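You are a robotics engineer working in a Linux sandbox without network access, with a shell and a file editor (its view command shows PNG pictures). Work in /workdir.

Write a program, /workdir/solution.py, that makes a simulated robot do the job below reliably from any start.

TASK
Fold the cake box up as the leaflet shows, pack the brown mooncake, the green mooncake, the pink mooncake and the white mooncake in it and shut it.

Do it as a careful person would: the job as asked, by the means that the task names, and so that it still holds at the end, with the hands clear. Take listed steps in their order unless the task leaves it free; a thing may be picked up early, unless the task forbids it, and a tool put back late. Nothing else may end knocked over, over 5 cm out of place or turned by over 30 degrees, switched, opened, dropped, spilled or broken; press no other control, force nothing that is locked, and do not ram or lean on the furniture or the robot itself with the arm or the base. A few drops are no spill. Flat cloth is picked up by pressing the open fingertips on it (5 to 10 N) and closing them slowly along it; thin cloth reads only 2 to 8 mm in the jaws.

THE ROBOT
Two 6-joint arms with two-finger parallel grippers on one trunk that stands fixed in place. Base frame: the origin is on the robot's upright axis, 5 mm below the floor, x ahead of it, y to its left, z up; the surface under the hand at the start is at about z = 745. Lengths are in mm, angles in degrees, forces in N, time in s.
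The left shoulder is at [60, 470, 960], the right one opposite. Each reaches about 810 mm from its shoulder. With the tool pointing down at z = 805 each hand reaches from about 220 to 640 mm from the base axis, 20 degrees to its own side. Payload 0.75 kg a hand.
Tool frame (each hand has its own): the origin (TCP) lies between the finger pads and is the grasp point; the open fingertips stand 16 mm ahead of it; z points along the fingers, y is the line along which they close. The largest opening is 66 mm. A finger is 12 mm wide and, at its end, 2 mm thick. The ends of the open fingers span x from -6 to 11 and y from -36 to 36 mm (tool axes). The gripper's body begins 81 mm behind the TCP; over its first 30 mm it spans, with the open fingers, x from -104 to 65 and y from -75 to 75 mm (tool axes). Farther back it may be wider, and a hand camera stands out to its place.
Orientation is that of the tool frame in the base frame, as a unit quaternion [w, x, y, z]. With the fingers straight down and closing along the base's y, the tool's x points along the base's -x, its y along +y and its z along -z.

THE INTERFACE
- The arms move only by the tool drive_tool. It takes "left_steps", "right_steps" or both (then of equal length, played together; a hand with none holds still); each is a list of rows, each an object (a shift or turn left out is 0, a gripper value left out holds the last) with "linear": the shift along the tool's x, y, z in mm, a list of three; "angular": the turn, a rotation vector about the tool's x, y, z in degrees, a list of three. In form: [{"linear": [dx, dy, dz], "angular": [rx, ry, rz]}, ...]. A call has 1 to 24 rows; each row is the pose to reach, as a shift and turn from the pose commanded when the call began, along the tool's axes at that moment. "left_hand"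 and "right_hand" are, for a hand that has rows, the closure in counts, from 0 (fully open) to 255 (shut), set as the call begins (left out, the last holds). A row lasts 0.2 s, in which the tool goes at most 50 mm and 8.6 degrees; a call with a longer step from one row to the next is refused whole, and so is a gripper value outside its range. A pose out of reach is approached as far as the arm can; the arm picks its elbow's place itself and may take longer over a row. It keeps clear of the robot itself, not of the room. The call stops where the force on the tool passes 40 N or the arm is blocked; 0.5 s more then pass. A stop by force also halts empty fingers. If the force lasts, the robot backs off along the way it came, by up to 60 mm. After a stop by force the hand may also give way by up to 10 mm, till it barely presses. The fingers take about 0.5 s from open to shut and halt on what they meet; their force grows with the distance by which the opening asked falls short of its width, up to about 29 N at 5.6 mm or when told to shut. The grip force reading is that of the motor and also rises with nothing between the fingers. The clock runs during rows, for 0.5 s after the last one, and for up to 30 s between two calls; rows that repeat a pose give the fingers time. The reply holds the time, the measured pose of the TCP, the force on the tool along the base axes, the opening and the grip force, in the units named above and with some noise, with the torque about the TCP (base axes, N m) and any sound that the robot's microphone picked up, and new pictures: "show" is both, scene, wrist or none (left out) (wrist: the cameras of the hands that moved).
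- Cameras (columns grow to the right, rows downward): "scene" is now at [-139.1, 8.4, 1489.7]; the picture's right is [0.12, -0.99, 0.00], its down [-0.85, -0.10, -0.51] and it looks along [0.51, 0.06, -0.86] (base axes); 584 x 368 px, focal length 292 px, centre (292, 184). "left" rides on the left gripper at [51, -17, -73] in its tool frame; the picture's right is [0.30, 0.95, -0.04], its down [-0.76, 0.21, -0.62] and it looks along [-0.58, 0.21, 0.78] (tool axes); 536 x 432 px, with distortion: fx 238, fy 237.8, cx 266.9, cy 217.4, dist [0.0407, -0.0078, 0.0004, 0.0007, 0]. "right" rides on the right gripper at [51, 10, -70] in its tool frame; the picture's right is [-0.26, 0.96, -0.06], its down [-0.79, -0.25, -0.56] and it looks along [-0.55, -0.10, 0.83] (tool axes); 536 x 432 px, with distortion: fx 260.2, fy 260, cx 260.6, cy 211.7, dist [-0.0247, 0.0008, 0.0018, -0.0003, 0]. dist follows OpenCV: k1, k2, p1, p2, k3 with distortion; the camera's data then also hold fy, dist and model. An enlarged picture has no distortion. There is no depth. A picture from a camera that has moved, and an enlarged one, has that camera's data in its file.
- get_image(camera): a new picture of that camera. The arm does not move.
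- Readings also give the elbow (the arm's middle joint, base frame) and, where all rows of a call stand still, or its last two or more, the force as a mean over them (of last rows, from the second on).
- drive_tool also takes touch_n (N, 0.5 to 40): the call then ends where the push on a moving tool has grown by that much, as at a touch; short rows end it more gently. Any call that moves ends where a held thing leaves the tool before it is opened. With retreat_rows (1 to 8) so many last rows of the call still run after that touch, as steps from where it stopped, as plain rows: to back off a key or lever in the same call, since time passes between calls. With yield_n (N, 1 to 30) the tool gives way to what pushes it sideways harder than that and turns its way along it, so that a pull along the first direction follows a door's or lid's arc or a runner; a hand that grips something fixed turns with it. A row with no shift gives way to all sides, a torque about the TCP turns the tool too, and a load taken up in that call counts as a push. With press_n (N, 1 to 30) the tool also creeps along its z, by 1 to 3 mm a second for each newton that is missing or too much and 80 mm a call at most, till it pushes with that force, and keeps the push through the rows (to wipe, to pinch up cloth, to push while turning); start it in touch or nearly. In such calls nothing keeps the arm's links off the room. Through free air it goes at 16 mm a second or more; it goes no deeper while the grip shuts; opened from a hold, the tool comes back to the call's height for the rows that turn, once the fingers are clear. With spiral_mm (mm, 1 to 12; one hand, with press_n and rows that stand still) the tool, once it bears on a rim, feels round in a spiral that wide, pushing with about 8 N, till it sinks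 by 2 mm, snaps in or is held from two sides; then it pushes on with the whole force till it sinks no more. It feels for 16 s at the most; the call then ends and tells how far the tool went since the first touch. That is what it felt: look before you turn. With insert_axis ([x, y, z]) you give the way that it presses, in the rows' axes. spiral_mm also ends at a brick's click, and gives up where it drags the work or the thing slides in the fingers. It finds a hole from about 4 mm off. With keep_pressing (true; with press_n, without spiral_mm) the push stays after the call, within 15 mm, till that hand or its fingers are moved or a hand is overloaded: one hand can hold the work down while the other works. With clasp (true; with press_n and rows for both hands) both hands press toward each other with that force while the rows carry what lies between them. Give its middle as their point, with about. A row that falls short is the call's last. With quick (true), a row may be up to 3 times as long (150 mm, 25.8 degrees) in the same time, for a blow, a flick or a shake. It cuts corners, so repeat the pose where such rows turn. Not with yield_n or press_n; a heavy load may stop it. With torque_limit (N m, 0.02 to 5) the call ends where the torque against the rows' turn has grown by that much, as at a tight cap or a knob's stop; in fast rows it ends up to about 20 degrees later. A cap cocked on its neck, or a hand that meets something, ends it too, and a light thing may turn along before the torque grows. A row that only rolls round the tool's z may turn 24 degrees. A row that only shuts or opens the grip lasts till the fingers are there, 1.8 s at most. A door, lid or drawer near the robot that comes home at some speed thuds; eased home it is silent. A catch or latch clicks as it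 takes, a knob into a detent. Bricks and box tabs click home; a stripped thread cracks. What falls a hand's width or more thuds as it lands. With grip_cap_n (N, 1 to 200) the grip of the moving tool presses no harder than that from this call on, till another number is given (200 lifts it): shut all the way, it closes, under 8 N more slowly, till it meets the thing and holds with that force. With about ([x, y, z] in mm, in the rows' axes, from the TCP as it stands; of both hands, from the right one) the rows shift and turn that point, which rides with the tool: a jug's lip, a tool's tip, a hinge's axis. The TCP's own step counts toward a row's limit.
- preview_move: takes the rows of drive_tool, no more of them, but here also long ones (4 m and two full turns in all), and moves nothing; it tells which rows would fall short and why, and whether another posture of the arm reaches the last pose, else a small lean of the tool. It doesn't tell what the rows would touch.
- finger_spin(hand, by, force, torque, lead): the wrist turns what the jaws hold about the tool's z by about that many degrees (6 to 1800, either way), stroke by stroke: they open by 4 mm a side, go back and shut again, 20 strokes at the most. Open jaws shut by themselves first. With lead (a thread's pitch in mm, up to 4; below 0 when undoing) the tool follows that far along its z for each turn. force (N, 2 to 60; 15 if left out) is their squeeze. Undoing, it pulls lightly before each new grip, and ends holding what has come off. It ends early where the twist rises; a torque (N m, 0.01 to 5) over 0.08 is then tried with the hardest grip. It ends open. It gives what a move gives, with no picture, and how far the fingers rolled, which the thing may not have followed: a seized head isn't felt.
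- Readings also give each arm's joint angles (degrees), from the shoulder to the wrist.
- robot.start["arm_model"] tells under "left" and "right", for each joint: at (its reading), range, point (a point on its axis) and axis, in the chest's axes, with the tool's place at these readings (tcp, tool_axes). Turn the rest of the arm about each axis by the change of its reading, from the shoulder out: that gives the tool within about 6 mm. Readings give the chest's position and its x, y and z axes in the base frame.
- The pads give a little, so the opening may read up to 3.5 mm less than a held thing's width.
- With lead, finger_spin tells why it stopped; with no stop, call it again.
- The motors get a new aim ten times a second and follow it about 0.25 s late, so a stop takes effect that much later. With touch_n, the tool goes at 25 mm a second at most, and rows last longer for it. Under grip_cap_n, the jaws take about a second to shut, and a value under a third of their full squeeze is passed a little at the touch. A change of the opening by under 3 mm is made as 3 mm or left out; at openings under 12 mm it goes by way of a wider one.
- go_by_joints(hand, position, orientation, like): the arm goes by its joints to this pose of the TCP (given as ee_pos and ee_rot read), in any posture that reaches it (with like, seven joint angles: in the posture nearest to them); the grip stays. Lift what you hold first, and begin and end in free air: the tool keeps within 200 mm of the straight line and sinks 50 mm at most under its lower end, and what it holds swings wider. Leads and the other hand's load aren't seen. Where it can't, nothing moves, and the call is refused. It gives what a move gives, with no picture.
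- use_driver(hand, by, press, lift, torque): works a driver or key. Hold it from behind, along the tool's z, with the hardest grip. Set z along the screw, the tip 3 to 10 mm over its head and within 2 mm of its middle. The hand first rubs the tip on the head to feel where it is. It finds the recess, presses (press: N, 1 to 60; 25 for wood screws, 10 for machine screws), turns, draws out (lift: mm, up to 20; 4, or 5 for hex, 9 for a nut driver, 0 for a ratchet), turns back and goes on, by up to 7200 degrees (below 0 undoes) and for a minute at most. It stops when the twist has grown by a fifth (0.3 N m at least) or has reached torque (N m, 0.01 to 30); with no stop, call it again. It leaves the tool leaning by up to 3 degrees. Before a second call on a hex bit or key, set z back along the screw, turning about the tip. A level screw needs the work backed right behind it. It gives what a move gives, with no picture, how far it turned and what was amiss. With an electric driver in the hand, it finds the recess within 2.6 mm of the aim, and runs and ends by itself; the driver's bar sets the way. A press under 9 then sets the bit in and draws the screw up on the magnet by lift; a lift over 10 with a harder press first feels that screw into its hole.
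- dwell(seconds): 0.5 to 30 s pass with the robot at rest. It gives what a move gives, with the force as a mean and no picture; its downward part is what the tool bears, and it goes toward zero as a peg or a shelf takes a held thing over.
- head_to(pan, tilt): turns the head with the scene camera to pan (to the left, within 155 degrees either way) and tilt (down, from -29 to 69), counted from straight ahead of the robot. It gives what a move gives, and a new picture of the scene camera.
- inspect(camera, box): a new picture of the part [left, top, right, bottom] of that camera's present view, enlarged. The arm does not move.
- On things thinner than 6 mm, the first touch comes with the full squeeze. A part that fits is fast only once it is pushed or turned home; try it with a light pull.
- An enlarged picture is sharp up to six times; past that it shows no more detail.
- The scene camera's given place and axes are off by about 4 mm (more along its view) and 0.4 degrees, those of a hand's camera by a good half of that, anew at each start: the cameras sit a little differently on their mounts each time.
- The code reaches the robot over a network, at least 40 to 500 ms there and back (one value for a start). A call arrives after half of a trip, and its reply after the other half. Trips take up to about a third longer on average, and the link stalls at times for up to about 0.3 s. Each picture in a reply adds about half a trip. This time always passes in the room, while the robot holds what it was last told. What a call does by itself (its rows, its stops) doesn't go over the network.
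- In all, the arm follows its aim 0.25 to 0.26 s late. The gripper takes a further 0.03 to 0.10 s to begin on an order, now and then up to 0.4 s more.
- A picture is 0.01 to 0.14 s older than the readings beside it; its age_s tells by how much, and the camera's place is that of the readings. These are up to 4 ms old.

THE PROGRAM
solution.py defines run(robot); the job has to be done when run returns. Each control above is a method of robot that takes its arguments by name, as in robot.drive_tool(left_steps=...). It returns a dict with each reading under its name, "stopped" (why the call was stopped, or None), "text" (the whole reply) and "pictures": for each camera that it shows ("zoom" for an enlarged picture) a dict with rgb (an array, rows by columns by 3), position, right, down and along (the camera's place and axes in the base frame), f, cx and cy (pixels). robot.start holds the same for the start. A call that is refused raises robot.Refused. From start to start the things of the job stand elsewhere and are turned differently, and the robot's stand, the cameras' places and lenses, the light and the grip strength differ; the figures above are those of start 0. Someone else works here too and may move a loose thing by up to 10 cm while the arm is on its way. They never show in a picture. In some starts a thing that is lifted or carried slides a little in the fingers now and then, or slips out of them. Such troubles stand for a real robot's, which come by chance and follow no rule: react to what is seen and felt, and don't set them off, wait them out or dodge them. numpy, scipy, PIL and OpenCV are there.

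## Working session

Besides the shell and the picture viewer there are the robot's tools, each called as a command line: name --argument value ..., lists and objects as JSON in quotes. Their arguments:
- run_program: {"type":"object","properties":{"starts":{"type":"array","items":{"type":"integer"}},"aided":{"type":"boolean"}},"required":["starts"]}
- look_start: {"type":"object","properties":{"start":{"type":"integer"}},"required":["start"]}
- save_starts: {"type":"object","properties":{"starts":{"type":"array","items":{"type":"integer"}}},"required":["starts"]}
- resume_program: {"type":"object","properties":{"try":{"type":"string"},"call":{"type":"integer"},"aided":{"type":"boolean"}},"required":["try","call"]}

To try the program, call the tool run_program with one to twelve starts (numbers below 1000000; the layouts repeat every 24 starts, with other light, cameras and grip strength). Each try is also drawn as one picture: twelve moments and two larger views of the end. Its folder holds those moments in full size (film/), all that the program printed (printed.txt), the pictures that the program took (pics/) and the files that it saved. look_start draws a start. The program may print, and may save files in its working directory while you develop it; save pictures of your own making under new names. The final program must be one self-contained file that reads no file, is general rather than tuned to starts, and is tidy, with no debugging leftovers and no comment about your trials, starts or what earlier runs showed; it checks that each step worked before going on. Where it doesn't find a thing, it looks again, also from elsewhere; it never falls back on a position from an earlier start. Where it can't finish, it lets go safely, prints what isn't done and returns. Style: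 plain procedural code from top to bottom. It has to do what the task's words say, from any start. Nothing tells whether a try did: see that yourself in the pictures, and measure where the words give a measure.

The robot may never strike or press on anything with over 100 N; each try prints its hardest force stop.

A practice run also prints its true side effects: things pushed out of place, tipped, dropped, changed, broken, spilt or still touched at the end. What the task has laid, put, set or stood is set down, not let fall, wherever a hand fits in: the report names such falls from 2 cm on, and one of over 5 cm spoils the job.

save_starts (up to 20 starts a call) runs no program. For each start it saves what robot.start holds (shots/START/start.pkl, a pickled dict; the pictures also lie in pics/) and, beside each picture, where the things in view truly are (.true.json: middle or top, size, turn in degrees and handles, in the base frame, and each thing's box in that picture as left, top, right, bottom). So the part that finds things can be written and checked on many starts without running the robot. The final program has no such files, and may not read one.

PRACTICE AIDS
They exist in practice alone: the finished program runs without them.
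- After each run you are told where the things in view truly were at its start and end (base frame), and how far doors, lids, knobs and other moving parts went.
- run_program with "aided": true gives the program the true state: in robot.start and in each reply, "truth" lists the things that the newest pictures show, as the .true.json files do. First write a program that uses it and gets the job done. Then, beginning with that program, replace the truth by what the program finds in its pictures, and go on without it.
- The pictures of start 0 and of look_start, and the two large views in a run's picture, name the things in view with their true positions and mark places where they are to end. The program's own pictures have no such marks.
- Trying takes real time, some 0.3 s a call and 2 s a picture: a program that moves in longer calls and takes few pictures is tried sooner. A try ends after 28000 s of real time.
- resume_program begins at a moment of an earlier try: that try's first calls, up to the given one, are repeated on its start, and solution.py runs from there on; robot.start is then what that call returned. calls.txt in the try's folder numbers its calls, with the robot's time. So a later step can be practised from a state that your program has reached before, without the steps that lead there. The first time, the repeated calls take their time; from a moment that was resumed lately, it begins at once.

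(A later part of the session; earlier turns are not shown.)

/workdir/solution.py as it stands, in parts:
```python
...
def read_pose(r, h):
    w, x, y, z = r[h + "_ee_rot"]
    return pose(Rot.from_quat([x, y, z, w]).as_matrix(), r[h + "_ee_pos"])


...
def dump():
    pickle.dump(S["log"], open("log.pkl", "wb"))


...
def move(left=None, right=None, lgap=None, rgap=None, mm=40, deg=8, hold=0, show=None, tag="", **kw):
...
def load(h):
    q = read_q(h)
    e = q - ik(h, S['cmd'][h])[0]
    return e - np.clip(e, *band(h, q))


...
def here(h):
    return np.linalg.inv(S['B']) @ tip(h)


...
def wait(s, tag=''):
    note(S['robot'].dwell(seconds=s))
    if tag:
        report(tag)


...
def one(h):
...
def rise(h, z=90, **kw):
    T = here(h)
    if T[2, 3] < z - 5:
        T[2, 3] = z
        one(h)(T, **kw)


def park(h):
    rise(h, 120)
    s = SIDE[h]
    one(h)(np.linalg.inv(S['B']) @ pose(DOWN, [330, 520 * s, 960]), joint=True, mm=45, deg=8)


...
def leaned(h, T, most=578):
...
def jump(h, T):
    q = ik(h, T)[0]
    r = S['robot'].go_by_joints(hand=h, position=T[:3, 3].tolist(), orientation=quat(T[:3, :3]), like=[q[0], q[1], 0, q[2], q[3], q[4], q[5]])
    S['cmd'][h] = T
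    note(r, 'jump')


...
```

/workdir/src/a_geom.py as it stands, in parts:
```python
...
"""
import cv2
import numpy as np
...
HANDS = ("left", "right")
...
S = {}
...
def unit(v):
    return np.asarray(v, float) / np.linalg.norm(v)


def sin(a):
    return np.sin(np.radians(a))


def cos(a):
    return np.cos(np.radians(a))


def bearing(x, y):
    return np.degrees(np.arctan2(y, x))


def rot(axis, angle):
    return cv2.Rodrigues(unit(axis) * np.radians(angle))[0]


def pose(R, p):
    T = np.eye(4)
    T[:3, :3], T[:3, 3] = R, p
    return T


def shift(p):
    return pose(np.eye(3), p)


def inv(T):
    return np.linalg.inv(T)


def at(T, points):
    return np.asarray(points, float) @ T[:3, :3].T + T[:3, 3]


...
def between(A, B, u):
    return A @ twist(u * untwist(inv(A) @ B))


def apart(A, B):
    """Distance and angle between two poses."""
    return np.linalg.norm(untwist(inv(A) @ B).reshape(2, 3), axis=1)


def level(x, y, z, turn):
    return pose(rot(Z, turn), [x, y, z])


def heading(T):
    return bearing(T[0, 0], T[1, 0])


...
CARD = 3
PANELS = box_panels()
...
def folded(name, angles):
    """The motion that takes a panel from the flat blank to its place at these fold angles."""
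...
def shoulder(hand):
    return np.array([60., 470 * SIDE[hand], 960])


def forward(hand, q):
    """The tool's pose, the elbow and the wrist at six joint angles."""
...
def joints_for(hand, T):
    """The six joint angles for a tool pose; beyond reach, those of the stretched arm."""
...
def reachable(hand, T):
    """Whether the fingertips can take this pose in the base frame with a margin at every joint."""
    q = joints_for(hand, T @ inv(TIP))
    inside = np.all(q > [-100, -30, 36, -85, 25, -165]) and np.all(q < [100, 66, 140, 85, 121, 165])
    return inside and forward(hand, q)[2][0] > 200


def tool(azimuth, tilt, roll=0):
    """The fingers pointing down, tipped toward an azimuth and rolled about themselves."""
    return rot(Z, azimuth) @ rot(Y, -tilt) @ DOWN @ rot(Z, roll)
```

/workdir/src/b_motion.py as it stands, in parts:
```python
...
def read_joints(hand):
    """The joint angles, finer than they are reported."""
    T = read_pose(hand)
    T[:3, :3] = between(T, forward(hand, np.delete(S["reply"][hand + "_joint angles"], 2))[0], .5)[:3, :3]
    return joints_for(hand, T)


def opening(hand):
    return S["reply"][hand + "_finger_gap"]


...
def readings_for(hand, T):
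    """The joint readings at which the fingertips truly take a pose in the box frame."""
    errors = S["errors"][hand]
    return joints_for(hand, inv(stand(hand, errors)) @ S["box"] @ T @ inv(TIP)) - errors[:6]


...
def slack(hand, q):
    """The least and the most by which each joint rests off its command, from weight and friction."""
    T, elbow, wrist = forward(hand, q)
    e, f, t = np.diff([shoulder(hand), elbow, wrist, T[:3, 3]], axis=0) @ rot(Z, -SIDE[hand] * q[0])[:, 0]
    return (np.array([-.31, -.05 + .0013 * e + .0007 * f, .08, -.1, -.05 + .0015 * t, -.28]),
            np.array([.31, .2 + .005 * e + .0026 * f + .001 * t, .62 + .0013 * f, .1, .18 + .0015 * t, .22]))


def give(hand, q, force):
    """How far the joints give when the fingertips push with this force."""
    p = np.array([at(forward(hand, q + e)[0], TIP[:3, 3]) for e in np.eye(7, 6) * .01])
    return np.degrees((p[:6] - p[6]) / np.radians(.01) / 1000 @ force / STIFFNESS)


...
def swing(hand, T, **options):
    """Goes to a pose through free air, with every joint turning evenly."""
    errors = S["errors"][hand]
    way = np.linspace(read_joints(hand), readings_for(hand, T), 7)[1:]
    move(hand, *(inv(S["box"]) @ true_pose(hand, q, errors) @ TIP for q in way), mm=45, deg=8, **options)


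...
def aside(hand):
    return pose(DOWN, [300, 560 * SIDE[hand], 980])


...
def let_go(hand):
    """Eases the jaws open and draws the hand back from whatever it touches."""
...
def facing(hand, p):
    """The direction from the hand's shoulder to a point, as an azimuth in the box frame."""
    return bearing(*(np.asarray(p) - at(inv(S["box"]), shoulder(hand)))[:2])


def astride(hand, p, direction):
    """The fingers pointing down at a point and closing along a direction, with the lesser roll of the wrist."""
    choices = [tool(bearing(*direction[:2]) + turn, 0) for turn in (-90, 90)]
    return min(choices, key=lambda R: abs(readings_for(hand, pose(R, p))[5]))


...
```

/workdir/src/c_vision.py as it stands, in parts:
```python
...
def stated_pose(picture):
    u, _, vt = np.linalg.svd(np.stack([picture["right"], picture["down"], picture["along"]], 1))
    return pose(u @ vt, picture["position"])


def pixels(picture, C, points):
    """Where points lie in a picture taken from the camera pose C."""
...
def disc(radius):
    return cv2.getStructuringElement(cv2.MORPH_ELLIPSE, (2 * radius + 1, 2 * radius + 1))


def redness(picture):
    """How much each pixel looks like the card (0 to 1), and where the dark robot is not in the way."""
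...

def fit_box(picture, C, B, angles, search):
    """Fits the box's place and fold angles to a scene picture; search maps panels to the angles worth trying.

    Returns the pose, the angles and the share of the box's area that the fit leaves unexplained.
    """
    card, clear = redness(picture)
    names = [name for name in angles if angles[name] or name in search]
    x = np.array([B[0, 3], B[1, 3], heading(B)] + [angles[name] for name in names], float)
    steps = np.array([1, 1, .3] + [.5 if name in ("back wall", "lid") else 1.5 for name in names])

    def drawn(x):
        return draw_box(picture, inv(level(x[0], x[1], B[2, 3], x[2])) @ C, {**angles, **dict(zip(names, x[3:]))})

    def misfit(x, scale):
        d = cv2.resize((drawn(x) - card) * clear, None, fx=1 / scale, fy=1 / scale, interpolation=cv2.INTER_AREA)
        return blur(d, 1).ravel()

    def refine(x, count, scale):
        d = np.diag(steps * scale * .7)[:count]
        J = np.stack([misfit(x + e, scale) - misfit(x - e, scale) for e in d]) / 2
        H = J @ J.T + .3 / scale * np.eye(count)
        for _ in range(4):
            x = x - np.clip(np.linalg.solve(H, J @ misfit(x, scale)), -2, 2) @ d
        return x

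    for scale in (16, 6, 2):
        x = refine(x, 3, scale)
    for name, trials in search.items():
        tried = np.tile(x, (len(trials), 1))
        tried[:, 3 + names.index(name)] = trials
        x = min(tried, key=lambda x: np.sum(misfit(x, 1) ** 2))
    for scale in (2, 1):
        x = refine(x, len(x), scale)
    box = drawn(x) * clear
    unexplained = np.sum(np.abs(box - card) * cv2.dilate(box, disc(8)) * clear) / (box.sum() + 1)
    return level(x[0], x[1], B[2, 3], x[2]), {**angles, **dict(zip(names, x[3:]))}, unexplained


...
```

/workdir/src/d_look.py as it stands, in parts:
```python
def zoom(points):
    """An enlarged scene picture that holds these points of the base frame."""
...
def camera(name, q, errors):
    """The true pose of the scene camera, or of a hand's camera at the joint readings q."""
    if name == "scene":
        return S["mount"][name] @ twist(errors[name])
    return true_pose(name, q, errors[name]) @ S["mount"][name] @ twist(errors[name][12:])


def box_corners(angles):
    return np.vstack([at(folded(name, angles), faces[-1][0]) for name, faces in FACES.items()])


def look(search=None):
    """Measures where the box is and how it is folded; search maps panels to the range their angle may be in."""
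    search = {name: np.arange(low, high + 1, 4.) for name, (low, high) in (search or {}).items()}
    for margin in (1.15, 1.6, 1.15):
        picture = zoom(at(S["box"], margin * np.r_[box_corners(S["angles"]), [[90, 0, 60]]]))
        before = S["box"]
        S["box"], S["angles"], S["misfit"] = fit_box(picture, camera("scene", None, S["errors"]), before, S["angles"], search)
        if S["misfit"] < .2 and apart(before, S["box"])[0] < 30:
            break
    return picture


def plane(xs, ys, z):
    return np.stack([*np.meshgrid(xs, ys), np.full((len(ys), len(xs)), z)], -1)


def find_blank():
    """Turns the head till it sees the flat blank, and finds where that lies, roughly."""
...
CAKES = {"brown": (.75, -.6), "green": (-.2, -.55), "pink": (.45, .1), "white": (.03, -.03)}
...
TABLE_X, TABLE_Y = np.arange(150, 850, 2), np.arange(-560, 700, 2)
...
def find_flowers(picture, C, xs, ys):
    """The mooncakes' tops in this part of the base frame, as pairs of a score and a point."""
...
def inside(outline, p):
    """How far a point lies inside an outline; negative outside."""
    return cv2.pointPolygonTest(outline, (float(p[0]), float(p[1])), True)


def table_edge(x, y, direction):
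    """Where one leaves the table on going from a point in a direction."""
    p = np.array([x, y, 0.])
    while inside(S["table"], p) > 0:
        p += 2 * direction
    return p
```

```bash
cd /workdir && python3 - <<'E'
import re
p='src/c_vision.py';s=open(p).read()
s=s.replace('''def fit_box(picture, C, B, angles, search):
    """Fits the box's place and fold angles to a scene picture; search maps panels to the angles worth trying.

    Returns the pose, the angles and the share of the box's area that the fit leaves unexplained.
    """
    card, clear = redness(picture)
''','''def fit_box(picture, C, hidden, B, angles, search):
    """Fits the box's place and fold angles to a scene picture; search maps panels to the range of angles to try.

    Returns the pose, the angles and the share of the box's area that the fit leaves unexplained.
    """
    card, clear = redness(picture)
    clear[hidden > 0] = 0
''')
s=s.replace('''    for scale in (16, 6, 2):
        x = refine(x, 3, scale)
    for name, trials in search.items():
        tried = np.tile(x, (len(trials), 1))
        tried[:, 3 + names.index(name)] = trials
        x = min(tried, key=lambda x: np.sum(misfit(x, 1) ** 2))
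    for scale in (2, 1):
''','''    for scale in (4, 2) if search else (16, 6, 2):
        for name, (low, high) in search.items():
            tried = np.tile(x, (int(high - low) // 4 + 1, 1))
            tried[:, 3 + names.index(name)] = np.linspace(low, high, len(tried))
            x = min(tried, key=lambda x: np.sum(misfit(x, 1) ** 2))
        x = refine(x, 3, scale)
    for scale in (2, 1):
''')
open(p,'w').write(s)
p='src/d_look.py';s=open(p).read()
a=s.index('def look(');b=s.index('def plane(')
s=s[:a]+'''def hidden_by_arms(picture, C):
    hidden = np.zeros(picture["rgb"].shape[:2], np.uint8)
    for hand in HANDS:
        T, elbow, wrist = forward(hand, read_joints(hand))
        for p in np.linspace([shoulder(hand), elbow, wrist], [elbow, wrist, at(T, -110 * Z)], 12).reshape(-1, 3):
            radius = 42 * picture["f"] / max(at(inv(C), p)[2], 100)
            cv2.circle(hidden, pixels(picture, C, p).astype(int), int(radius), 1, -1)
    return hidden


def look(search=None):
    """Measures where the box is and how it is folded; search maps panels to the range their angle may be in."""
    search, C = search or {}, camera("scene", None, S["errors"])
    S["angles"].update({name: np.mean(span) for name, span in search.items()})
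    for margin in (1.15, 1.6, 1.15):
        picture = zoom(at(S["box"], margin * np.r_[box_corners(S["angles"]), [[110, 0, 60], [-110, 0, 0]]]))
        before = S["box"]
        S["box"], S["angles"], S["misfit"] = fit_box(picture, C, hidden_by_arms(picture, C), before, S["angles"], search)
        if S["misfit"] < .2 and apart(before, S["box"])[0] < 30:
            break
    return picture


'''+s[b:]
open(p,'w').write(s)
E
cat > src/e_cakes.py <<'E'


# ---------------------------------------------------------------- handling the cakes

# Points on the open fingers and the camera, from the fingertips.
HAND = np.vstack([np.linspace((7 * u, 35 * v, 0), (24 * u, 57 * v, -56), 7) for u in (-1, 0, 1) for v in (-1, 1)]
                 + [(x, y, -76) for x in (30, 62) for y in (-25, 0, 25)])
GRIP_HEIGHT = 12
PACKING = {"brown": (33, 36), "green": (-33, 36), "pink": (33, -24), "white": (-33, -24)}


def cake_at(name):
    """The middle of a cake's underside, in the box frame."""
    return np.r_[at(inv(S["box"]), S["cakes"][name])[:2], -CARD]


def cake_grip(hand, name, p, tilt, azimuths):
    """The roomiest reachable pose for holding this cake at a point, or None."""
    grips = []
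    for azimuth in azimuths:
        T = pose(tool(azimuth, tilt), p + GRIP_HEIGHT * Z)
        points = at(T, HAND)
        room = [np.maximum(np.hypot(*(points - cake_at(other))[:, :2].T), points[:, 2]).min() - 26
                for other in S["cakes"] if other != name]
        if S["angles"]["left side"]:
            room.append(np.max(np.abs(points) - (90, 80, 52), axis=1).min())
        room = min(room + [15])
        if room > 2 and reachable(hand, S["box"] @ T):
            grips.append((abs(readings_for(hand, T)[5]) / 30 - room, T))
    return min(grips, key=lambda grip: grip[0])[1] if grips else None


def table_grip(hand, name, p, tilt):
    return cake_grip(hand, name, p, tilt, facing(hand, p) + np.arange(-110, 111, 10))


def centred(hand, T):
    """Hovers over a cake till the hand's camera sees it lie still below; returns the grip, or None if it has gone."""
    for _ in range(4):
        move(hand, shift(50 * Z) @ T, rest=1, show="wrist")
        p = at(S["box"], T[:3, 3])
        C = camera(hand, read_joints(hand), S["errors"])
        found = find_flowers(S["reply"]["pictures"][hand], C, *(p[:2, None] + np.arange(-42, 43)))
        if not found:
            break
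        off = (at(inv(S["box"]), found[0][1]) - T[:3, 3]) * (1, 1, 0)
        T = shift(off) @ T
        if np.linalg.norm(off) < 4:
            return T
    return None


def carry(hand, pick, put):
    """Takes a cake gently and sets it down elsewhere; the next survey tells whether it got there."""
    rise(hand)
    swing(hand, shift(90 * Z) @ pick, gap=66)
    pick = centred(hand, pick)
    if pick is None:
        return
    move(hand, shift(25 * Z) @ pick, pick, mm=10)
    move(hand, gap=0, grip_cap_n=4, rest=3)
    if 38 < opening(hand) < 58:
        over = (65 if S["angles"]["left side"] else 38) * Z
        move(hand, shift(over) @ pick, mm=15, loaded=True)
        if opening(hand) > 38:
            move(hand, shift(over) @ put, loaded=True)
            move(hand, shift(8 * Z) @ put, shift(4 * Z) @ put, put, mm=15, loaded=True)
    move(hand, gap=max(opening(hand), 45) + 9, rest=1)
    move(hand, here(hand) @ shift(-40 * Z), mm=15)


def set_aside(names, lane):
    """Moves one of these cakes to a bare spot off the lane, handy for the right hand if that can be."""
    points = plane(TABLE_X, TABLE_Y, S["box"][2, 3] - CARD)[::8, ::8]
    spots = [p for p in points[cv2.erode(S["bare"], disc(20), borderValue=0)[::8, ::8] > 0]
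             if inside(lane, p) < -45 and all(np.linalg.norm(p - other) > 85 for other in S["cakes"].values())]
    plans = []
    for name, hand, tilt in product(names, HANDS, (20, 32, 44)):
        pick = table_grip(hand, name, cake_at(name), tilt)
        if pick is None:
            continue
        near = [p for p in spots if reachable(hand, pose(tool(bearing(*(p - shoulder(hand))[:2]), tilt), p))]
        costs = [10 * max(np.hypot(*(p - shoulder("right"))[:2]), 560) + np.linalg.norm(p - S["cakes"][name]) for p in near]
        for k in np.argsort(costs)[:8]:
            put = table_grip(hand, name, at(inv(S["box"]), near[k]), tilt)
            if put is not None:
                plans.append((costs[k] + 30 * tilt, hand, pick, put))
                break
    if not plans:
        raise RuntimeError(f"there is no way to move the {names[0]} mooncake")
    _, hand, pick, put = min(plans, key=lambda plan: plan[0])
    attempt([hand], carry, hand, pick, put)


def clear_lane(*stations):
    """Moves the cakes out of the box's way to these stations, and out of the hands' way there."""
    for _ in range(10):
        survey()
        way = [S["box"]] + [S["stations"][name] for name in stations]
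        points = [at(between(A, B, u), box_corners(S["angles"])) for A, B in zip(way, way[1:]) for u in (0, .5, 1)]
        points.append(at(S["stations"]["middle"], [(-95, -335, 0), (95, -335, 0)]))
        lane = cv2.convexHull(np.float32(np.vstack(points)[:, :2]))
        names = [name for name, p in S["cakes"].items() if inside(lane, p) > -35]
        if not names:
            return
        set_aside(names, lane)
    raise RuntimeError("the mooncakes stay in the box's way")


def packed(name):
    return np.all(np.abs(cake_at(name)) < (64, 54, 10))


def pack_cakes():
    for _ in range(16):
        survey()
        name = next((name for name in CAKES if not packed(name)), None)
        if name is None:
            return
        for tilt in (20, 25) + (32,) * (PACKING[name][1] > 0):
            pick, put = table_grip("right", name, cake_at(name), tilt), pose(tool(90, tilt), [*PACKING[name], GRIP_HEIGHT])
            if pick is not None and reachable("right", S["box"] @ put):
                attempt(["right"], carry, "right", pick, put)
                break
        else:
            set_aside([name], cv2.convexHull(np.float32(at(S["box"], 1.5 * box_corners(S["angles"]))[:, :2])))
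    raise RuntimeError(f"the {name} mooncake isn't in the box")
E
cat > src/f_fold.py <<'E'


# ---------------------------------------------------------------- placing the box

def pin_pose(hand, x, y, tilt, roll=0):
    """The shut fingertips resting on a flat part of the card."""
    R = tool(facing(hand, (x, y, 0)), tilt, roll)
    return pose(R, [x, y, np.abs(R[2, :2]) @ (6, 2) - 1])


def pin(hand, T, press=14):
    """Holds the card down with the fingertips."""
    rise(hand)
    swing(hand, shift(90 * Z) @ T, gap=0)
    move(hand, shift(6 * Z) @ T, mm=20)
    move(hand, T, mm=2, press=2)
    move(hand, T, press=press)


def plan_stations():
    """Chooses where the box is to lie: midway between the arms, and where the left hand reaches its side panels."""
    z = S["box"][2, 3]
    y = max(10, table_edge(420, 150, -Y)[1] + 205)
    x = max(390, table_edge(450, y, -X)[0] + 75)
    S["stations"] = {"middle": level(x, y, z, 0), "viewing": level(400, 150, z, 0)}
    for name, wish, ahead, width in (("sides", (400, 150), 0, 145), ("wings", (x, y), 214, 132)):
        places = plane(wish[0] + np.arange(0, 160, 10), wish[1] + np.arange(0, 250, 10), z).reshape(-1, 3)
        places = [p for p in places if inside(S["table"], p + (-width, ahead, 0)) > 8
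                  and np.hypot(*(p + (112, ahead, 0) - shoulder("left"))[:2]) < 572]
        if not places:
            raise RuntimeError("there is no room on the table to fold the box")
        S["stations"][name] = level(*min(places, key=lambda p: np.linalg.norm(p[:2] - wish)), 0)


def slide_box(holds, D):
    """Slides the box under the fingertips by a motion in its own frame."""
    for hand, T in holds.items():
        pin(hand, T, 4)
    ways = {hand: [pose(T[:3, :3], at(between(np.eye(4), D, u), T[:3, 3])) for u in np.linspace(0, 1, 6)[1:]]
            for hand, T in holds.items()}
    forces = {hand: 2 * unit((ways[hand][-1] - T)[:3, 3]) - 5 * Z for hand, T in holds.items()}
    move_both(ways, None, forces, mm=10)
    move_both({hand: [here(hand)] for hand in holds})
    S["box"] = S["box"] @ D
    for hand in holds:
        rise(hand)


def move_box(station):
    """Brings the box to a station: with both hands where they reach it, else trailing behind the left one."""
    for _ in range(6):
        D = inv(S["box"]) @ S["stations"][station]
        D[2, 3] = 0
        if np.all(apart(np.eye(4), D) < (10, 4)):
            return
        spots = [(0, -10, 20)] if S["angles"]["front wall"] else [(x, -160, 25) for x in (0, -60, 60)]
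        for x, y, tilt in spots:
            holds = {"left": pin_pose("left", 0, 225, 0), "right": pin_pose("right", x, y, tilt)}
            ends = [S["box"] @ pose(holds["right"][:3, :3], at(U, (x, y, 0))) for U in (np.eye(4), D)]
            if all(reachable("right", T) and inside(S["table"], T[:3, 3]) > 10 for T in ends):
                break
        else:
            pull = at(D, 55 * Y) - 55 * Y
            if np.linalg.norm(pull) < 10 and station != "middle":
                return
            holds, D = {"left": pin_pose("left", *(55 * Y + (35, 60, 0) * unit(pull))[:2], 15)}, shift(pull)
        attempt(HANDS, slide_box, holds, D)
        for hand in HANDS:
            park(hand)
        look()
    raise RuntimeError("the box doesn't slide to its place")


def lay_out():
    """Finds the work, calibrates arms and cameras on the flat blank, and brings that within reach of both hands."""
    find_blank()
    if not any(calibrate(45) for _ in range(3)):
        raise RuntimeError("the hands' cameras don't make out the blank")
    survey()
    plan_stations()
    clear_lane("viewing", "sides", "middle")
    move_box("viewing")
    calibrate(15)


# ---------------------------------------------------------------- folding

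def straddling(hand, name):
    """Poses with one fingertip on the card inside a crease and the other beyond it, the hand rolled about the crease."""
    crease, out = PANELS[name]["crease"] * (1, 1, 0), PANELS[name]["out"]
    R = astride(hand, crease, out)

    def place(roll, inset, gap, z=-1):
        M = rot(np.cross(out, Z), roll)
        return pose(M @ R, crease - inset * out + (z + 1.7 * sin(max(roll, 0))) * Z + M @ out * gap / 2)
    return place


def land(hand, place, roll, inset, gap, margin, press):
    rise(hand)
    swing(hand, place(roll, inset - margin, gap, 80), gap=gap, grip_cap_n=200)
    move(hand, place(roll, inset - margin, gap, 20), place(roll, inset, gap, 5), mm=20)
    move(hand, place(roll, inset, gap), mm=2, press=1)
    move(hand, place(roll, inset, gap), press=press)


def lift_panel(hand, name, width):
    """Catches a lying panel's edge with the outer finger and rolls the hand, so that the crease gives."""
    place, flat, wide = straddling(hand, name), S["angles"][name] < 10, min(66, width + 10)
    land(hand, place, -2.2 * flat, 6, wide, 0 if flat else 2, 16 if flat else 12)
    for _ in range(5):
        gap = opening(hand)
        while gap > 0 and opening(hand) < gap + 3:
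            gap = max(gap - 9, 0)
            move(hand, place(-2.2 * flat, 6, gap + 4), gap=gap, press=16 if flat else 12, grip_cap_n=10)
        gap = opening(hand)
        top = 42 if gap > 12 else 35
        rolls = [-1, 0, 1.5, *np.linspace(3.5, top, 7)]
        move(hand, *(place(a, 6, gap) for a in rolls), gap=gap - 14, press=16 if flat else 14, deg=3.3, rest=7)
        given, gap, flat = opening(hand) < max(gap - 11, 12), opening(hand), False
        move(hand, place(top, 6, gap + 8), gap=gap + 5, press=2)
        move(hand, place(top, 6, min(wide, gap + 16)), gap=min(wide, gap + 12), press=2)
        gap = min(wide, gap + 20)
        move(hand, *(place(a, 6, gap) for a in np.linspace(top, 0, 7)[1:]), gap=gap, press=2, deg=8.3)
        if given:
            break
    move(hand, place(0, 6, gap, 4))
    move(hand, place(0, 6, gap, 90), gap=66, mm=20)


def overfold_panel(hand, name, width, top):
    """Closes the jaws on a raised panel till it is folded well past upright; it springs back part of the way."""
    place, inset = straddling(hand, name), min(50, 65 - width * cos(S["angles"][name]))
    land(hand, place, 0, inset, 66, 14, 12)
    for gap in np.r_[np.arange(57, inset + 8, -9), inset + 8]:
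        move(hand, place(3, inset, gap), gap=gap, press=12)
    move(hand, *(place(a, inset, gap) for a in np.linspace(3, 35, 8)[1:]), press=12, deg=5)
    least = (1.5 + inset * sin(top) + 2.3 * cos(top)) / sin(top - 32) - 1.5
    for gap in np.linspace(gap, least, 5)[1:]:
        move(hand, place(35, inset, gap + 1.5), gap=gap, press=12)
    move(hand, place(32, inset, opening(hand)), press=12, rest=15)
    for gap in np.linspace(opening(hand), inset + 12, 6)[1:]:
        move(hand, place(32, inset, gap + 3), gap=gap, press=3)
    move(hand, *(place(a, inset, gap, 3) for a in (24, 16, 8, 0)), place(0, inset, gap, 90), deg=8.3)


def fold_up(name, width, least, goal):
    """Folds a panel with the left hand till it stays at least so far up."""
    top = 150
    for _ in range(8):
        lying = S["angles"][name] < 48
        if lying:
            attempt(["left"], lift_panel, "left", name, width)
        else:
            attempt(["left"], overfold_panel, "left", name, width, top)
        park("left")
        look({name: (0, 108)} | {ear: (-28, 4) for ear in PANELS if PANELS[ear]["parent"] == name})
        if S["angles"][name] > least:
            return
        if not lying:
            top = min(top + 1.3 * (goal - S["angles"][name]), 175)
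    raise RuntimeError(f"the {name} doesn't stay up")


def fold_sides():
    move_box("sides")
    for name in ("left side", "right side"):
        fold_up(name, 51.5, 84, 89)


def turn_ear(hand, name, top):
    """Grips an ear from above and swings it in, well past square."""
    corner = PANELS[name]["crease"] * (1, 1, 0)
    sx, sy = np.sign(corner[:2])
    corner = corner + 40 * sx * cos(S["angles"][PANELS[name]["parent"]]) * X
    R = astride(hand, corner, rot(Z, 70 * sx * sy) @ X)

    def place(angle, up=0):
        p = corner + rot(Z, angle * sx * sy) @ Y * 38 * sy + (33 + up + 2 * sin(angle)) * Z
        return leaned(hand, pose(rot(Z, (angle - 70) * sx * sy) @ R, p))
    start = S["angles"][name]
    rise(hand)
    swing(hand, place(start, 50), gap=24)
    move(hand, place(start), mm=15)
    move(hand, gap=0, grip_cap_n=12, rest=2)
    move(hand, *map(place, np.linspace(start, top, 24)), deg=8, rest=15)
    move(hand, *map(place, np.linspace(top, 95, 9)), gap=12, deg=8)
    move(hand, place(95, 60), gap=24, mm=15)


def fold_ears():
    clear_lane("middle")
    move_box("middle")
    for hand, other, end, hold in (("right", "left", " front ear", (20, 180, 10)), ("left", "right", " back ear", (20, -165, 15))):
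        pin(other, pin_pose(other, *hold))
        for name in ("left" + end, "right" + end):
            for top in (148, 158, 165, 165):
                attempt([hand], turn_ear, hand, name, top)
                park(hand)
                look({name: (-24, 112)})
                if S["angles"][name] > 78:
                    break
            else:
                raise RuntimeError(f"the {name} doesn't stay in")
        park(other)


def wall_grip(out, z, roll, gap):
    """The right hand astride the front wall, its outer fingertip so far outside and above the crease."""
    crease, M = PANELS["front wall"]["crease"] + 22 * X, rot(X, roll)
    return pose(M @ astride("right", crease, Y), crease - out * Y + z * Z + M @ Y * gap / 2)


def roll_front():
    """Raises the front wall with the right hand's outer finger, and draws the inner wall over the ears with the other."""
    pin("left", pin_pose("left", -15, 25, 15, -130))
    swing("right", wall_grip(105, 70, 50, 66), gap=66, grip_cap_n=200)
    move("right", wall_grip(100, 8, 50, 66), mm=20)
    move("right", wall_grip(75, 1.5, 50, 66), wall_grip(52, 1, 50, 66), mm=5)
    arc = [wall_grip(r * cos(a) + 1.5 * sin(a), r * sin(a), roll, 66)
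           for a, r, roll in ((10, 49, 50), (25, 47, 50), (45, 46, 50), (60, 45, 52), (75, 45, 54), (90, 44, 55))]
    move_both({"right": arc}, None, {"right": 4 * Y + 2 * Z}, mm=6, rest=2)
    move_both({"right": [wall_grip(1.5, 30, 55, 66)]}, None, {"right": Y}, mm=4)
    for out, z, roll, gap in ((2, 32, 52, 52), (3, 32, 45, 48), (5, 30, 30, 46), (6, 27, 15, 42),
                              (6, 24, 8, 35), (5, 22, 5, 28), (3, 20, 2, 19), (2, 20, 0, 11)):
        move("right", wall_grip(out, z, roll, gap), gap=gap, press=3 * (gap < 50), mm=5, deg=4)
    rise("left")
    if here("right")[2, 3] > 30 or opening("right") > 16:
        raise RuntimeError("the inner wall didn't come down")
    T = pose(rot(-X, 5) @ rot(Y, -25) @ tool(-90, 0), [-65, -71, 53])
    swing("left", pose(here("left")[:3, :3], [-60, 120, 120]))
    swing("left", pose(T[:3, :3], [-80, 220, 120]))
    look({"front wall": (88, 92), "wall top": (50, 62), "inner wall": (112, 128)})
    swing("left", shift([-20, 0, 38]) @ T)
    move("left", shift(10 * Z) @ T, mm=15)
    move("left", T, mm=3, press=2)
    move("right", gap=0, grip_cap_n=8, rest=3)
    move("left", T, press=14)
    move("left", T, press=22, rest=10)
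    move("right", gap=20, rest=8)
    move("left", shift(10 * Z) @ T, mm=15)
    move("left", shift([-20, 0, 68]) @ T)
    move("right", gap=30, rest=1)


def fold_front():
    """Raises the front wall and rolls its top over till both tabs click."""
    clear_lane("middle")
    S["clicks"] = 0
    for _ in range(5):
        if S["angles"]["wall top"] + S["angles"]["inner wall"] < 45:
            attempt(["right"], lift_panel, "right", "wall top", 56)
            park("right")
            look({"wall top": (0, 32), "inner wall": (0, 64)})
            continue
        attempt(HANDS, roll_front)
        for hand in HANDS:
            park(hand)
        if S["clicks"] >= 2:
            look({"front wall": (88, 92), "wall top": (80, 88), "inner wall": (92, 100)})
            return
        break
    raise RuntimeError("the tabs didn't click")


def fold_lid_edges():
    clear_lane("wings")
    move_box("wings")
    for name in ("left wing", "right wing"):
        fold_up(name, 43.2, 86, 91)
    fold_up("lid flap", 42, 45, 55)
    move_box("middle")


# ---------------------------------------------------------------- the lid

def brace():
    """Sets the right hand's fingers over the front wall, to keep the box from sliding or tipping."""
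    T = pose(rot(X, 55) @ astride("right", [30, -78, 50], Y), [30, -78, 52])
    swing("right", shift([0, -25, 48]) @ T, gap=11, grip_cap_n=200)
    move("right", shift(-15 * Y) @ T, shift(-Y) @ T, mm=10)
    move("right", shift(5 * Y) @ T, mm=2)
    move("right", shift(5 * Y - 5 * Z) @ T, mm=2, press=8)


def unbrace():
    T = here("right")
    move("right", shift([0, -5, 8]) @ T, shift([0, -60, 40]) @ T, mm=10)


def on_lid(name, back, lid, flap=0):
    """The frame at the crease of the lid or its flap, with y along the panel, at these fold angles."""
    return folded(name, {"back wall": back, "lid": lid, "lid flap": flap}) @ shift(PANELS[name]["crease"])


def lift_lid():
    """Lifts the lid by its flap, far enough that it stays off the table."""
    R = rot(X, -88) @ astride("left", [0, 270, 20], Y)

    def place(angle, up=0):
        return on_lid("lid flap", .66 * angle, .34 * angle, S["angles"]["lid flap"]) @ pose(R, [0, 22 + up, 0])
    swing("left", place(0, 50), gap=20)
    move("left", place(0), mm=15)
    move("left", gap=0, grip_cap_n=15, rest=2)
    move("left", *map(place, np.linspace(0, 75, 13)[1:]), rest=10)
    move("left", *map(place, np.linspace(75, 33, 8)[1:]))
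    move("left", gap=24, grip_cap_n=200, rest=2)
    move("left", place(33, 50))


def behind_lid(back, lid, along, off):
    return pose(tool(-75, 50), at(on_lid("lid", back, lid), [-20, along, -1.5 - off]))


def push_lid(*further):
    """Pushes the lid from behind till the back wall is upright, and on through further poses."""
    back, lid = S["angles"]["back wall"], S["angles"]["lid"]
    way = [step for step in ((38, 15, 115, 12), (55, 18, 100, 4), (75, 22, 85, 3)) if step[0] > back + 5]
    swing("left", pose(tool(-75, 50), [-20, 290, 190]), gap=0)
    move("left", behind_lid(back, lid, 175, 30), behind_lid(back, lid, 125, 25), mm=15)
    move("left", *(behind_lid(*step) for step in way + list(further)), mm=8)


def bend_back_wall():
    brace()
    if S["angles"]["back wall"] < 18:
        lift_lid()
        look({"back wall": (0, 48), "lid": (-8, 24)})
    push_lid((89, 18, 80, 3))
    wait(2)
    move("left", behind_lid(65, 8, 90, 4), behind_lid(42, 0, 100, 10), behind_lid(42, 0, 175, 30), mm=8)
    unbrace()


def raise_back_wall():
    for _ in range(3):
        attempt(HANDS, bend_back_wall)
        for hand in HANDS:
            park(hand)
        look({"back wall": (0, 92), "lid": (-8, 24)})
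        if S["angles"]["back wall"] > 38:
            return
    raise RuntimeError("the back wall doesn't stay up")


def tuck_lid():
    """Brings the lid over, bends its flap in between the right hand's fingers and presses it home."""
    brace()
    push_lid((89, 30, 80, 3), (89, 45, 80, 3), (89, 60, 80, 2))
    unbrace()
    look({"back wall": (86, 92), "lid": (44, 68)})
    R = astride("right", [20, -70, 50], Y)

    def place(back, lid, flap, roll=None):
        """One fingertip on the lid and the other on its flap, and the opening for that."""
        a, b = at(on_lid("lid", back, lid), [20, 122, -2]), at(on_lid("lid flap", back, lid, flap), [20, 23, -1.5])
        gap, M = np.linalg.norm(a - b), rot(X, bearing(*(a - b)[1:]) if roll is None else roll)
        return pose(M @ R, a - M @ Y * gap / 2), gap
    back, lid, flap = (S["angles"][name] for name in ("back wall", "lid", "lid flap"))
    T, gap = place(back, lid, flap)
    swing("right", shift([0, -60, 30]) @ T, gap=gap)
    move("right", shift(30 * Z) @ T, place(back, lid + 2, flap + 5)[0], mm=8)
    stop = pose(tool(-75, 45), [20, 83, 40])
    way = [here("left")[:3, 3] + (0, 25, 10), (10, 100, 80), (20, 95, 40)]
    move("left", *(pose(stop[:3, :3], p) for p in way), mm=20)
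    move("left", stop, mm=4)
    for back, lid, flap in ((89, 63, 75), (88, 64, 90), (88, 66, 106), (88, 70, 108), (88, 74, 108), (88, 78, 106)):
        T, gap = place(back, lid, flap)
        force = (flap - 55) / 40 * Y
        move_both({"left": [stop], "right": [T]}, {"right": gap}, {"left": -force, "right": force - Z / 2}, mm=4, deg=4)
    move("right", *(place(back, lid, flap, roll)[0] for roll in (30, 15, 0)), press=.5, deg=5)
    T = place(90, 90, flap, -5)[0]
    move("right", T, mm=5, press=1)
    move("right", T, press=10, rest=15)
    rise("right")
    move("left", shift([-20, 47, 60]) @ stop)


def shut_lid():
    attempt(HANDS, tuck_lid)
    for hand in HANDS:
        park(hand)
    look({"back wall": (84, 92), "lid": (84, 100), "lid flap": (80, 92)})
    if S["misfit"] > .25 or S["angles"]["back wall"] + S["angles"]["lid"] < 175:
        raise RuntimeError("the lid doesn't stay shut")
E
cat > src/g_run.py <<'E'


# ---------------------------------------------------------------- the job

STEPS = [
    ("laying out the blank", lay_out),
    ("folding up the sides", fold_sides),
    ("turning in the ears", fold_ears),
    ("rolling the front wall", fold_front),
    ("folding up the lid's wings and flap", fold_lid_edges),
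    ("raising the back wall", raise_back_wall),
    ("packing the mooncakes", pack_cakes),
    ("shutting the lid", shut_lid),
]


def begin(robot):
    S.update(robot=robot, reply=robot.start, command={}, aim={}, push={}, adrift=set(), clicks=0, views=[], places=[],
             errors={"left": np.zeros(18), "right": np.zeros(18), "scene": np.zeros(6)},
             box=level(0, 0, 745, 0), angles={name: 0 for name in PANELS if name != "floor"},
             table=np.zeros((0, 1, 2), np.float32))
    S["mount"] = {hand: inv(read_pose(hand)) @ stated_pose(robot.start["pictures"][hand]) for hand in HANDS}
    for hand in HANDS:
        jump(hand, aside(hand))


def run(robot):
    done = 0
    try:
        begin(robot)
        for _, step in STEPS:
            step()
            done += 1
        print("The box is folded, packed and shut.")
    except (RuntimeError, robot.Refused) as trouble:
        print(f"Stopped: {trouble}. Not done: {', '.join(name for name, _ in STEPS[done:])}.")
        for hand in HANDS:
            with suppress(RuntimeError, robot.Refused):
                let_go(hand)
E
sed -i 's/^import cv2$/from contextlib import suppress\nfrom itertools import product\n\nimport cv2/' src/a_geom.py
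cat > dev/harness.py <<'E'


# ================================================================ development harness
import pickle, sys, time, traceback
np.set_printoptions(suppress=True, precision=1, linewidth=200)
SHORT = {'left side': 'LS', 'right side': 'RS', 'left front ear': 'LF', 'right front ear': 'RF', 'left back ear': 'LB', 'right back ear': 'RB', 'front wall': 'FW', 'wall top': 'WT',
         'inner wall': 'IW', 'back wall': 'BW', 'lid': 'LID', 'left wing': 'LW', 'right wing': 'RW', 'lid flap': 'FL'}
H = {'n': 0, 'truth': {}, 'states': {}, 't0': time.time(), 'looks': []}
CFG = dict(spy=(), first=0, last=99, state=None)


def say(*a):
    with open('report.txt', 'a') as f:
        print(*a, file=f)


def fmt(v, n=0):
    return ','.join(f'{x:.{n}f}' for x in v)


def felt(h):
    q = read_joints(h)
    e = q - joints_for(h, H['cmd'][h])
    e = e - np.clip(e, *slack(h, q))
    J = np.stack([np.radians(give(h, q, f)) * STIFFNESS for f in np.eye(3)], 1)
    w = np.array([.15, 2.5, 1.5, .3, .15, 1])
    return np.linalg.lstsq(J / w[:, None], np.radians(e) * STIFFNESS / w, rcond=None)[0] @ S['box'][:3, :3]


def stack():
    f, out = sys._getframe(1), []
    while f:
        out.append((f.f_code.co_name, f.f_lineno))
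        f = f.f_back
    return out


def where():
    skip = {'where', 'move', 'move_both', 'h_move_both', 'h_look', 'swing', 'drive', 'call', 'look', 'zoom', 'rise', 'jump', 'wait', 'stack'}
    return next(f'{n}:{l}' for n, l in stack() if n not in skip)


class Proxy:
    def __init__(self, robot):
        self.robot, self.start, self.Refused = robot, robot.start, robot.Refused

    def __getattr__(self, name):
        def call(**kw):
            try:
                r = getattr(self.robot, name)(**kw)
            except self.Refused as e:
                say(H['n'], '!! REFUSED', where(), name, e)
                raise
            H['n'] += 1
            for t in r.get('truth') or []:
                H['truth'][t['name'].replace('cake box ', '').replace('lid wing', 'wing')] = dict(t, n=H['n'])
            odd = [l for l in r['text'].split('\n') if 'heard' in l or 'out of reach' in l]
            if r.get('stopped') or odd:
                say(H['n'], '!!', where(), (r.get('stopped') or '')[:110], *[o[:150] for o in odd])
            return r
        return call


def true_angles():
    T = H['truth']
    return ' '.join(f"{v}{T[k]['now']:.0f}" for k, v in SHORT.items() if k in T and T[k]['n'] == H['n'] and abs(T[k]['now']) > .5)


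def true_box():
    b = H['truth'].get('cake box')
    if not b or b['n'] != H['n']:
        return ''
    return f"box {fmt(at(inv(S['box']), b['centre']))} y{b['yaw'] - heading(S['box']):.0f} t{b['tilt']}"


_move_both, _look, _survey, _attempt, _calibrate, _plan = move_both, look, survey, attempt, calibrate, plan_stations


def h_move_both(ways, gaps=None, *a, **k):
    _move_both(ways, gaps, *a, **k)
    H['cmd'] = S['command']
    low = [h for h in HANDS if (h in ways or h in (gaps or {})) and (here(h)[2, 3] < 75 or 'lid' in where())]
    if not low:
        return
    s = f"{H['n']} . {where()}"
    for h in low:
        p = here(h)[:3, 3]
        s += f" | {h[0]} {fmt(p, 1)} e {fmt(p - (inv(S['box']) @ S['aim'][h])[:3, 3], 1)} g{opening(h):.0f}/{S['reply'][h + '_grip_force']:.0f} F {fmt(felt(h))}"
    if any(n in CFG['spy'] for n, _ in stack()):
        zoom(at(S['box'], CFG.get('eye', 1.1 * np.r_[box_corners(S['angles']), [[110, 0, 80], [-110, 0, 0]]])))
        s += ' | ' + true_angles() + ' ' + true_box()
    say(s)


def h_look(search=None):
    before = (S['box'], dict(S['angles']))
    p = _look(search)
    T = H['truth']
    s = ' '.join(f"{v}{S['angles'][k]:.0f}" + (f"({T[k]['now']:.0f})" if k in T and T[k]['n'] == H['n'] and abs(T[k]['now'] - S['angles'][k]) > 2.5 else '')
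                 for k, v in SHORT.items() if S['angles'][k] or (k in T and abs(T[k]['now']) > 2.5))
    say(f"{H['n']} L {where()} t{S['reply']['t']:.0f} at {fmt(S['box'][:2, 3])},{heading(S['box']):.0f} m{S['misfit']:.2f} {s} | {true_box()}")
    C = camera('scene', None, S['errors'])
    H['looks'].append(dict(n=H['n'], pic={k: v for k, v in p.items()}, C=C, hidden=np.packbits(hidden_by_arms(p, C)), before=before, search=search, box=S['box'], angles=dict(S['angles']), truth=dict(T)))
    return p


def h_survey(*a):
    _survey(*a)
    T = H['truth']
    say(f"{H['n']} S", ' '.join(f"{k} {fmt(p[:2])}" + (f"({fmt(p[:2] - T[k + ' mooncake']['centre'][:2])})" if k + ' mooncake' in T else '') for k, p in S['cakes'].items()))


def h_attempt(hands, skill, *a):
    def wrapped(*a):
        try:
            return skill(*a)
        except RuntimeError as e:
            say(H['n'], '!! attempt failed', skill.__name__, str(e)[:80])
            raise
    return _attempt(hands, wrapped, *a)


def h_calibrate(reach):
    ok = _calibrate(reach)
    b = H['truth'].get('cake box')
    say(H['n'], 'C', ok, [sum(v[0] == n for v in S['views']) for n in ('left', 'right', 'scene')], *(fmt(S['errors'][h][:6], 1) for h in HANDS), f"z {S['box'][2, 3]:.1f}", b and b['centre'][2] + 1.5)
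    return ok


def h_plan():
    _plan()
    say(H['n'], 'P', *(f'{k} {fmt(T[:2, 3])}' for k, T in S['stations'].items()))


move_both, look, survey, attempt, calibrate, plan_stations = h_move_both, h_look, h_survey, h_attempt, h_calibrate, h_plan


def checkpoint(k):
    keep = {a: b for a, b in S.items() if a not in ('robot', 'reply', 'scene', 'bare')}
    keep['scene'] = {a: b for a, b in S['scene'].items() if a != 'rgb'}
    H['states'][H['n']] = pickle.dumps((k, H['n'], keep))
    pickle.dump(H['states'], open('states.pkl', 'wb'))
    say(f"{H['n']} == step {k} t{S['reply']['t']:.0f} real {time.time() - H['t0']:.0f}")


def run(robot):
    proxy, first = Proxy(robot), 0
    try:
        if CFG['state']:
            first, H['n'], keep = pickle.loads(CFG['state'])
            S.update(keep, robot=proxy)
            S['scene']['rgb'] = np.zeros((368, 584, 3), np.uint8)
            wait(.5)
        else:
            begin(proxy)
        for k, (name, step) in enumerate(STEPS):
            if first <= k <= CFG['last']:
                globals()[step.__name__]()
                checkpoint(k + 1)
        print('done')
    except Exception as e:
        print('FAILED', H['n'], repr(e)[:150])
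        say(H['n'], '!! FAILED', traceback.format_exc() if not isinstance(e, RuntimeError) else e)
    pickle.dump(H['looks'], open('looks.pkl', 'wb'))
E
cat > tools/b.py <<'E'
"""b.py final | b.py [spy=a,b] [last=N] [from=RUN:START:CALL] [x=file]"""
import sys,glob,pickle
src=''.join(open(f).read() for f in sorted(glob.glob('/workdir/src/*.py')))
a=dict(x.split('=') for x in sys.argv[1:] if '=' in x)
if 'final' not in sys.argv:
    src+=open('/workdir/dev/harness.py').read()
    if 'spy' in a: src+=f"\nCFG['spy']={a['spy'].split(',')}\n"
    if 'last' in a: src+=f"\nCFG['last']={a['last']}\n"
    if 'eye' in a: src+=f"\nCFG['eye']={a['eye']}\n"
    if 'from' in a:
        r,s,c=a['from'].split(':')
        src+=f"\nCFG['state']={pickle.load(open(f'/workdir/runs/{int(r):03d}_start{s}/states.pkl','rb'))[int(c)]!r}\n"
    if 'x' in a: src+=open('/workdir/dev/'+a['x']+'.py').read()
compile(src,'solution.py','exec')
open('/workdir/solution.py','w').write(src)
print(len(src.split('\n')),'lines')
E
python3 tools/b.py; python3 -m pyflakes solution.py 2>&1 | head; python3 -c "
import solution"; head -c 600 runs/050_start13/calls.txt; tail -3 runs/050_start13/calls.txt | cut -c1-200
```

```text
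1506 lines
python3.13: No module named pyflakes
1 0.8 s go_by_joints
2 1.6 s go_by_joints
3 3.1 s head_to
4 3.2 s inspect
5 5.7 s drive_tool
6 7.2 s drive_tool
7 8.6 s drive_tool
8 11.0 s drive_tool
9 11.8 s drive_tool
10 13.1 s drive_tool
11 13.2 s inspect
12 14.0 s drive_tool
13 15.6 s drive_tool
14 17.0 s drive_tool
15 17.9 s drive_tool
16 18.7 s drive_tool
17 20.1 s drive_tool
18 20.2 s inspect
19 23.2 s drive_tool
20 24.8 s drive_tool
21 25.9 s drive_tool
22 27.3 s drive_tool
23 28.1 s drive_tool
24 32.5 s drive_tool
25 33.9 s drive_tool
26 35.1 s drive_tool
27 35.9 s drive_tool
28 37.8 s drive_tool
29 39.2 s drive_tool
30 40.5 s drive600 965.4 s inspect
601 996.0 s dwell
602 996.0 s inspect
```

```bash
cd /workdir && wc -l src/* dev/harness.py; cat > tools/lint.py <<'E'
import ast,builtins,sys,symtable
src=open('/workdir/solution.py').read()
t=symtable.symtable(src,'s','exec')
top={s.get_name() for s in t.get_symbols() if s.is_assigned() or s.is_imported() or s.is_namespace()}
used=set()
def walk(t):
    for s in t.get_symbols():
        if s.is_global() and s.is_referenced():
            used.add(s.get_name())
            if s.get_name() not in top and not hasattr(builtins,s.get_name()): print('undefined',s.get_name(),'in',t.get_name())
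        elif t.get_type()=='function' and s.is_local() and not s.is_referenced() and not s.get_name().startswith(('_','.')) and not any(s.get_name() in [x.get_name() for x in c.get_symbols()] for c in t.get_children()): print('unused',s.get_name(),'in',t.get_name())
    for c in t.get_children(): walk(c)
walk(t);print('never used:',top-used)
print('long lines',[i+1 for i,l in enumerate(src.split('\n')) if len(l)>120][:40])
E
python3 tools/lint.py
```

```text
  204 src/a_geom.py
  218 src/b_motion.py
  153 src/c_vision.py
  215 src/d_look.py
  127 src/e_cakes.py
  385 src/f_fold.py
   39 src/g_run.py
  164 dev/harness.py
 1505 total
unused hand in give
unused q in give
unused count in padded
unused rest in drive
unused direction in astride
unused angles in fit_camera
unused edge in fit_camera
unused angles in box_corners
unused errors in misses
unused boxes in misses
unused turn in flower
unused k in flower
unused lines in find_flowers
unused t in survey
unused name in cake_grip
unused lane in set_aside
unused ahead in plan_stations
unused width in plan_stations
unused name in run
never used: {'flower', 'run', 'panel_faces'}
long lines [540, 615, 660, 711, 873, 911, 1006, 1111, 1132, 1347, 1380, 1407, 1429, 1440, 1442, 1444, 1451, 1467, 1476]
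```

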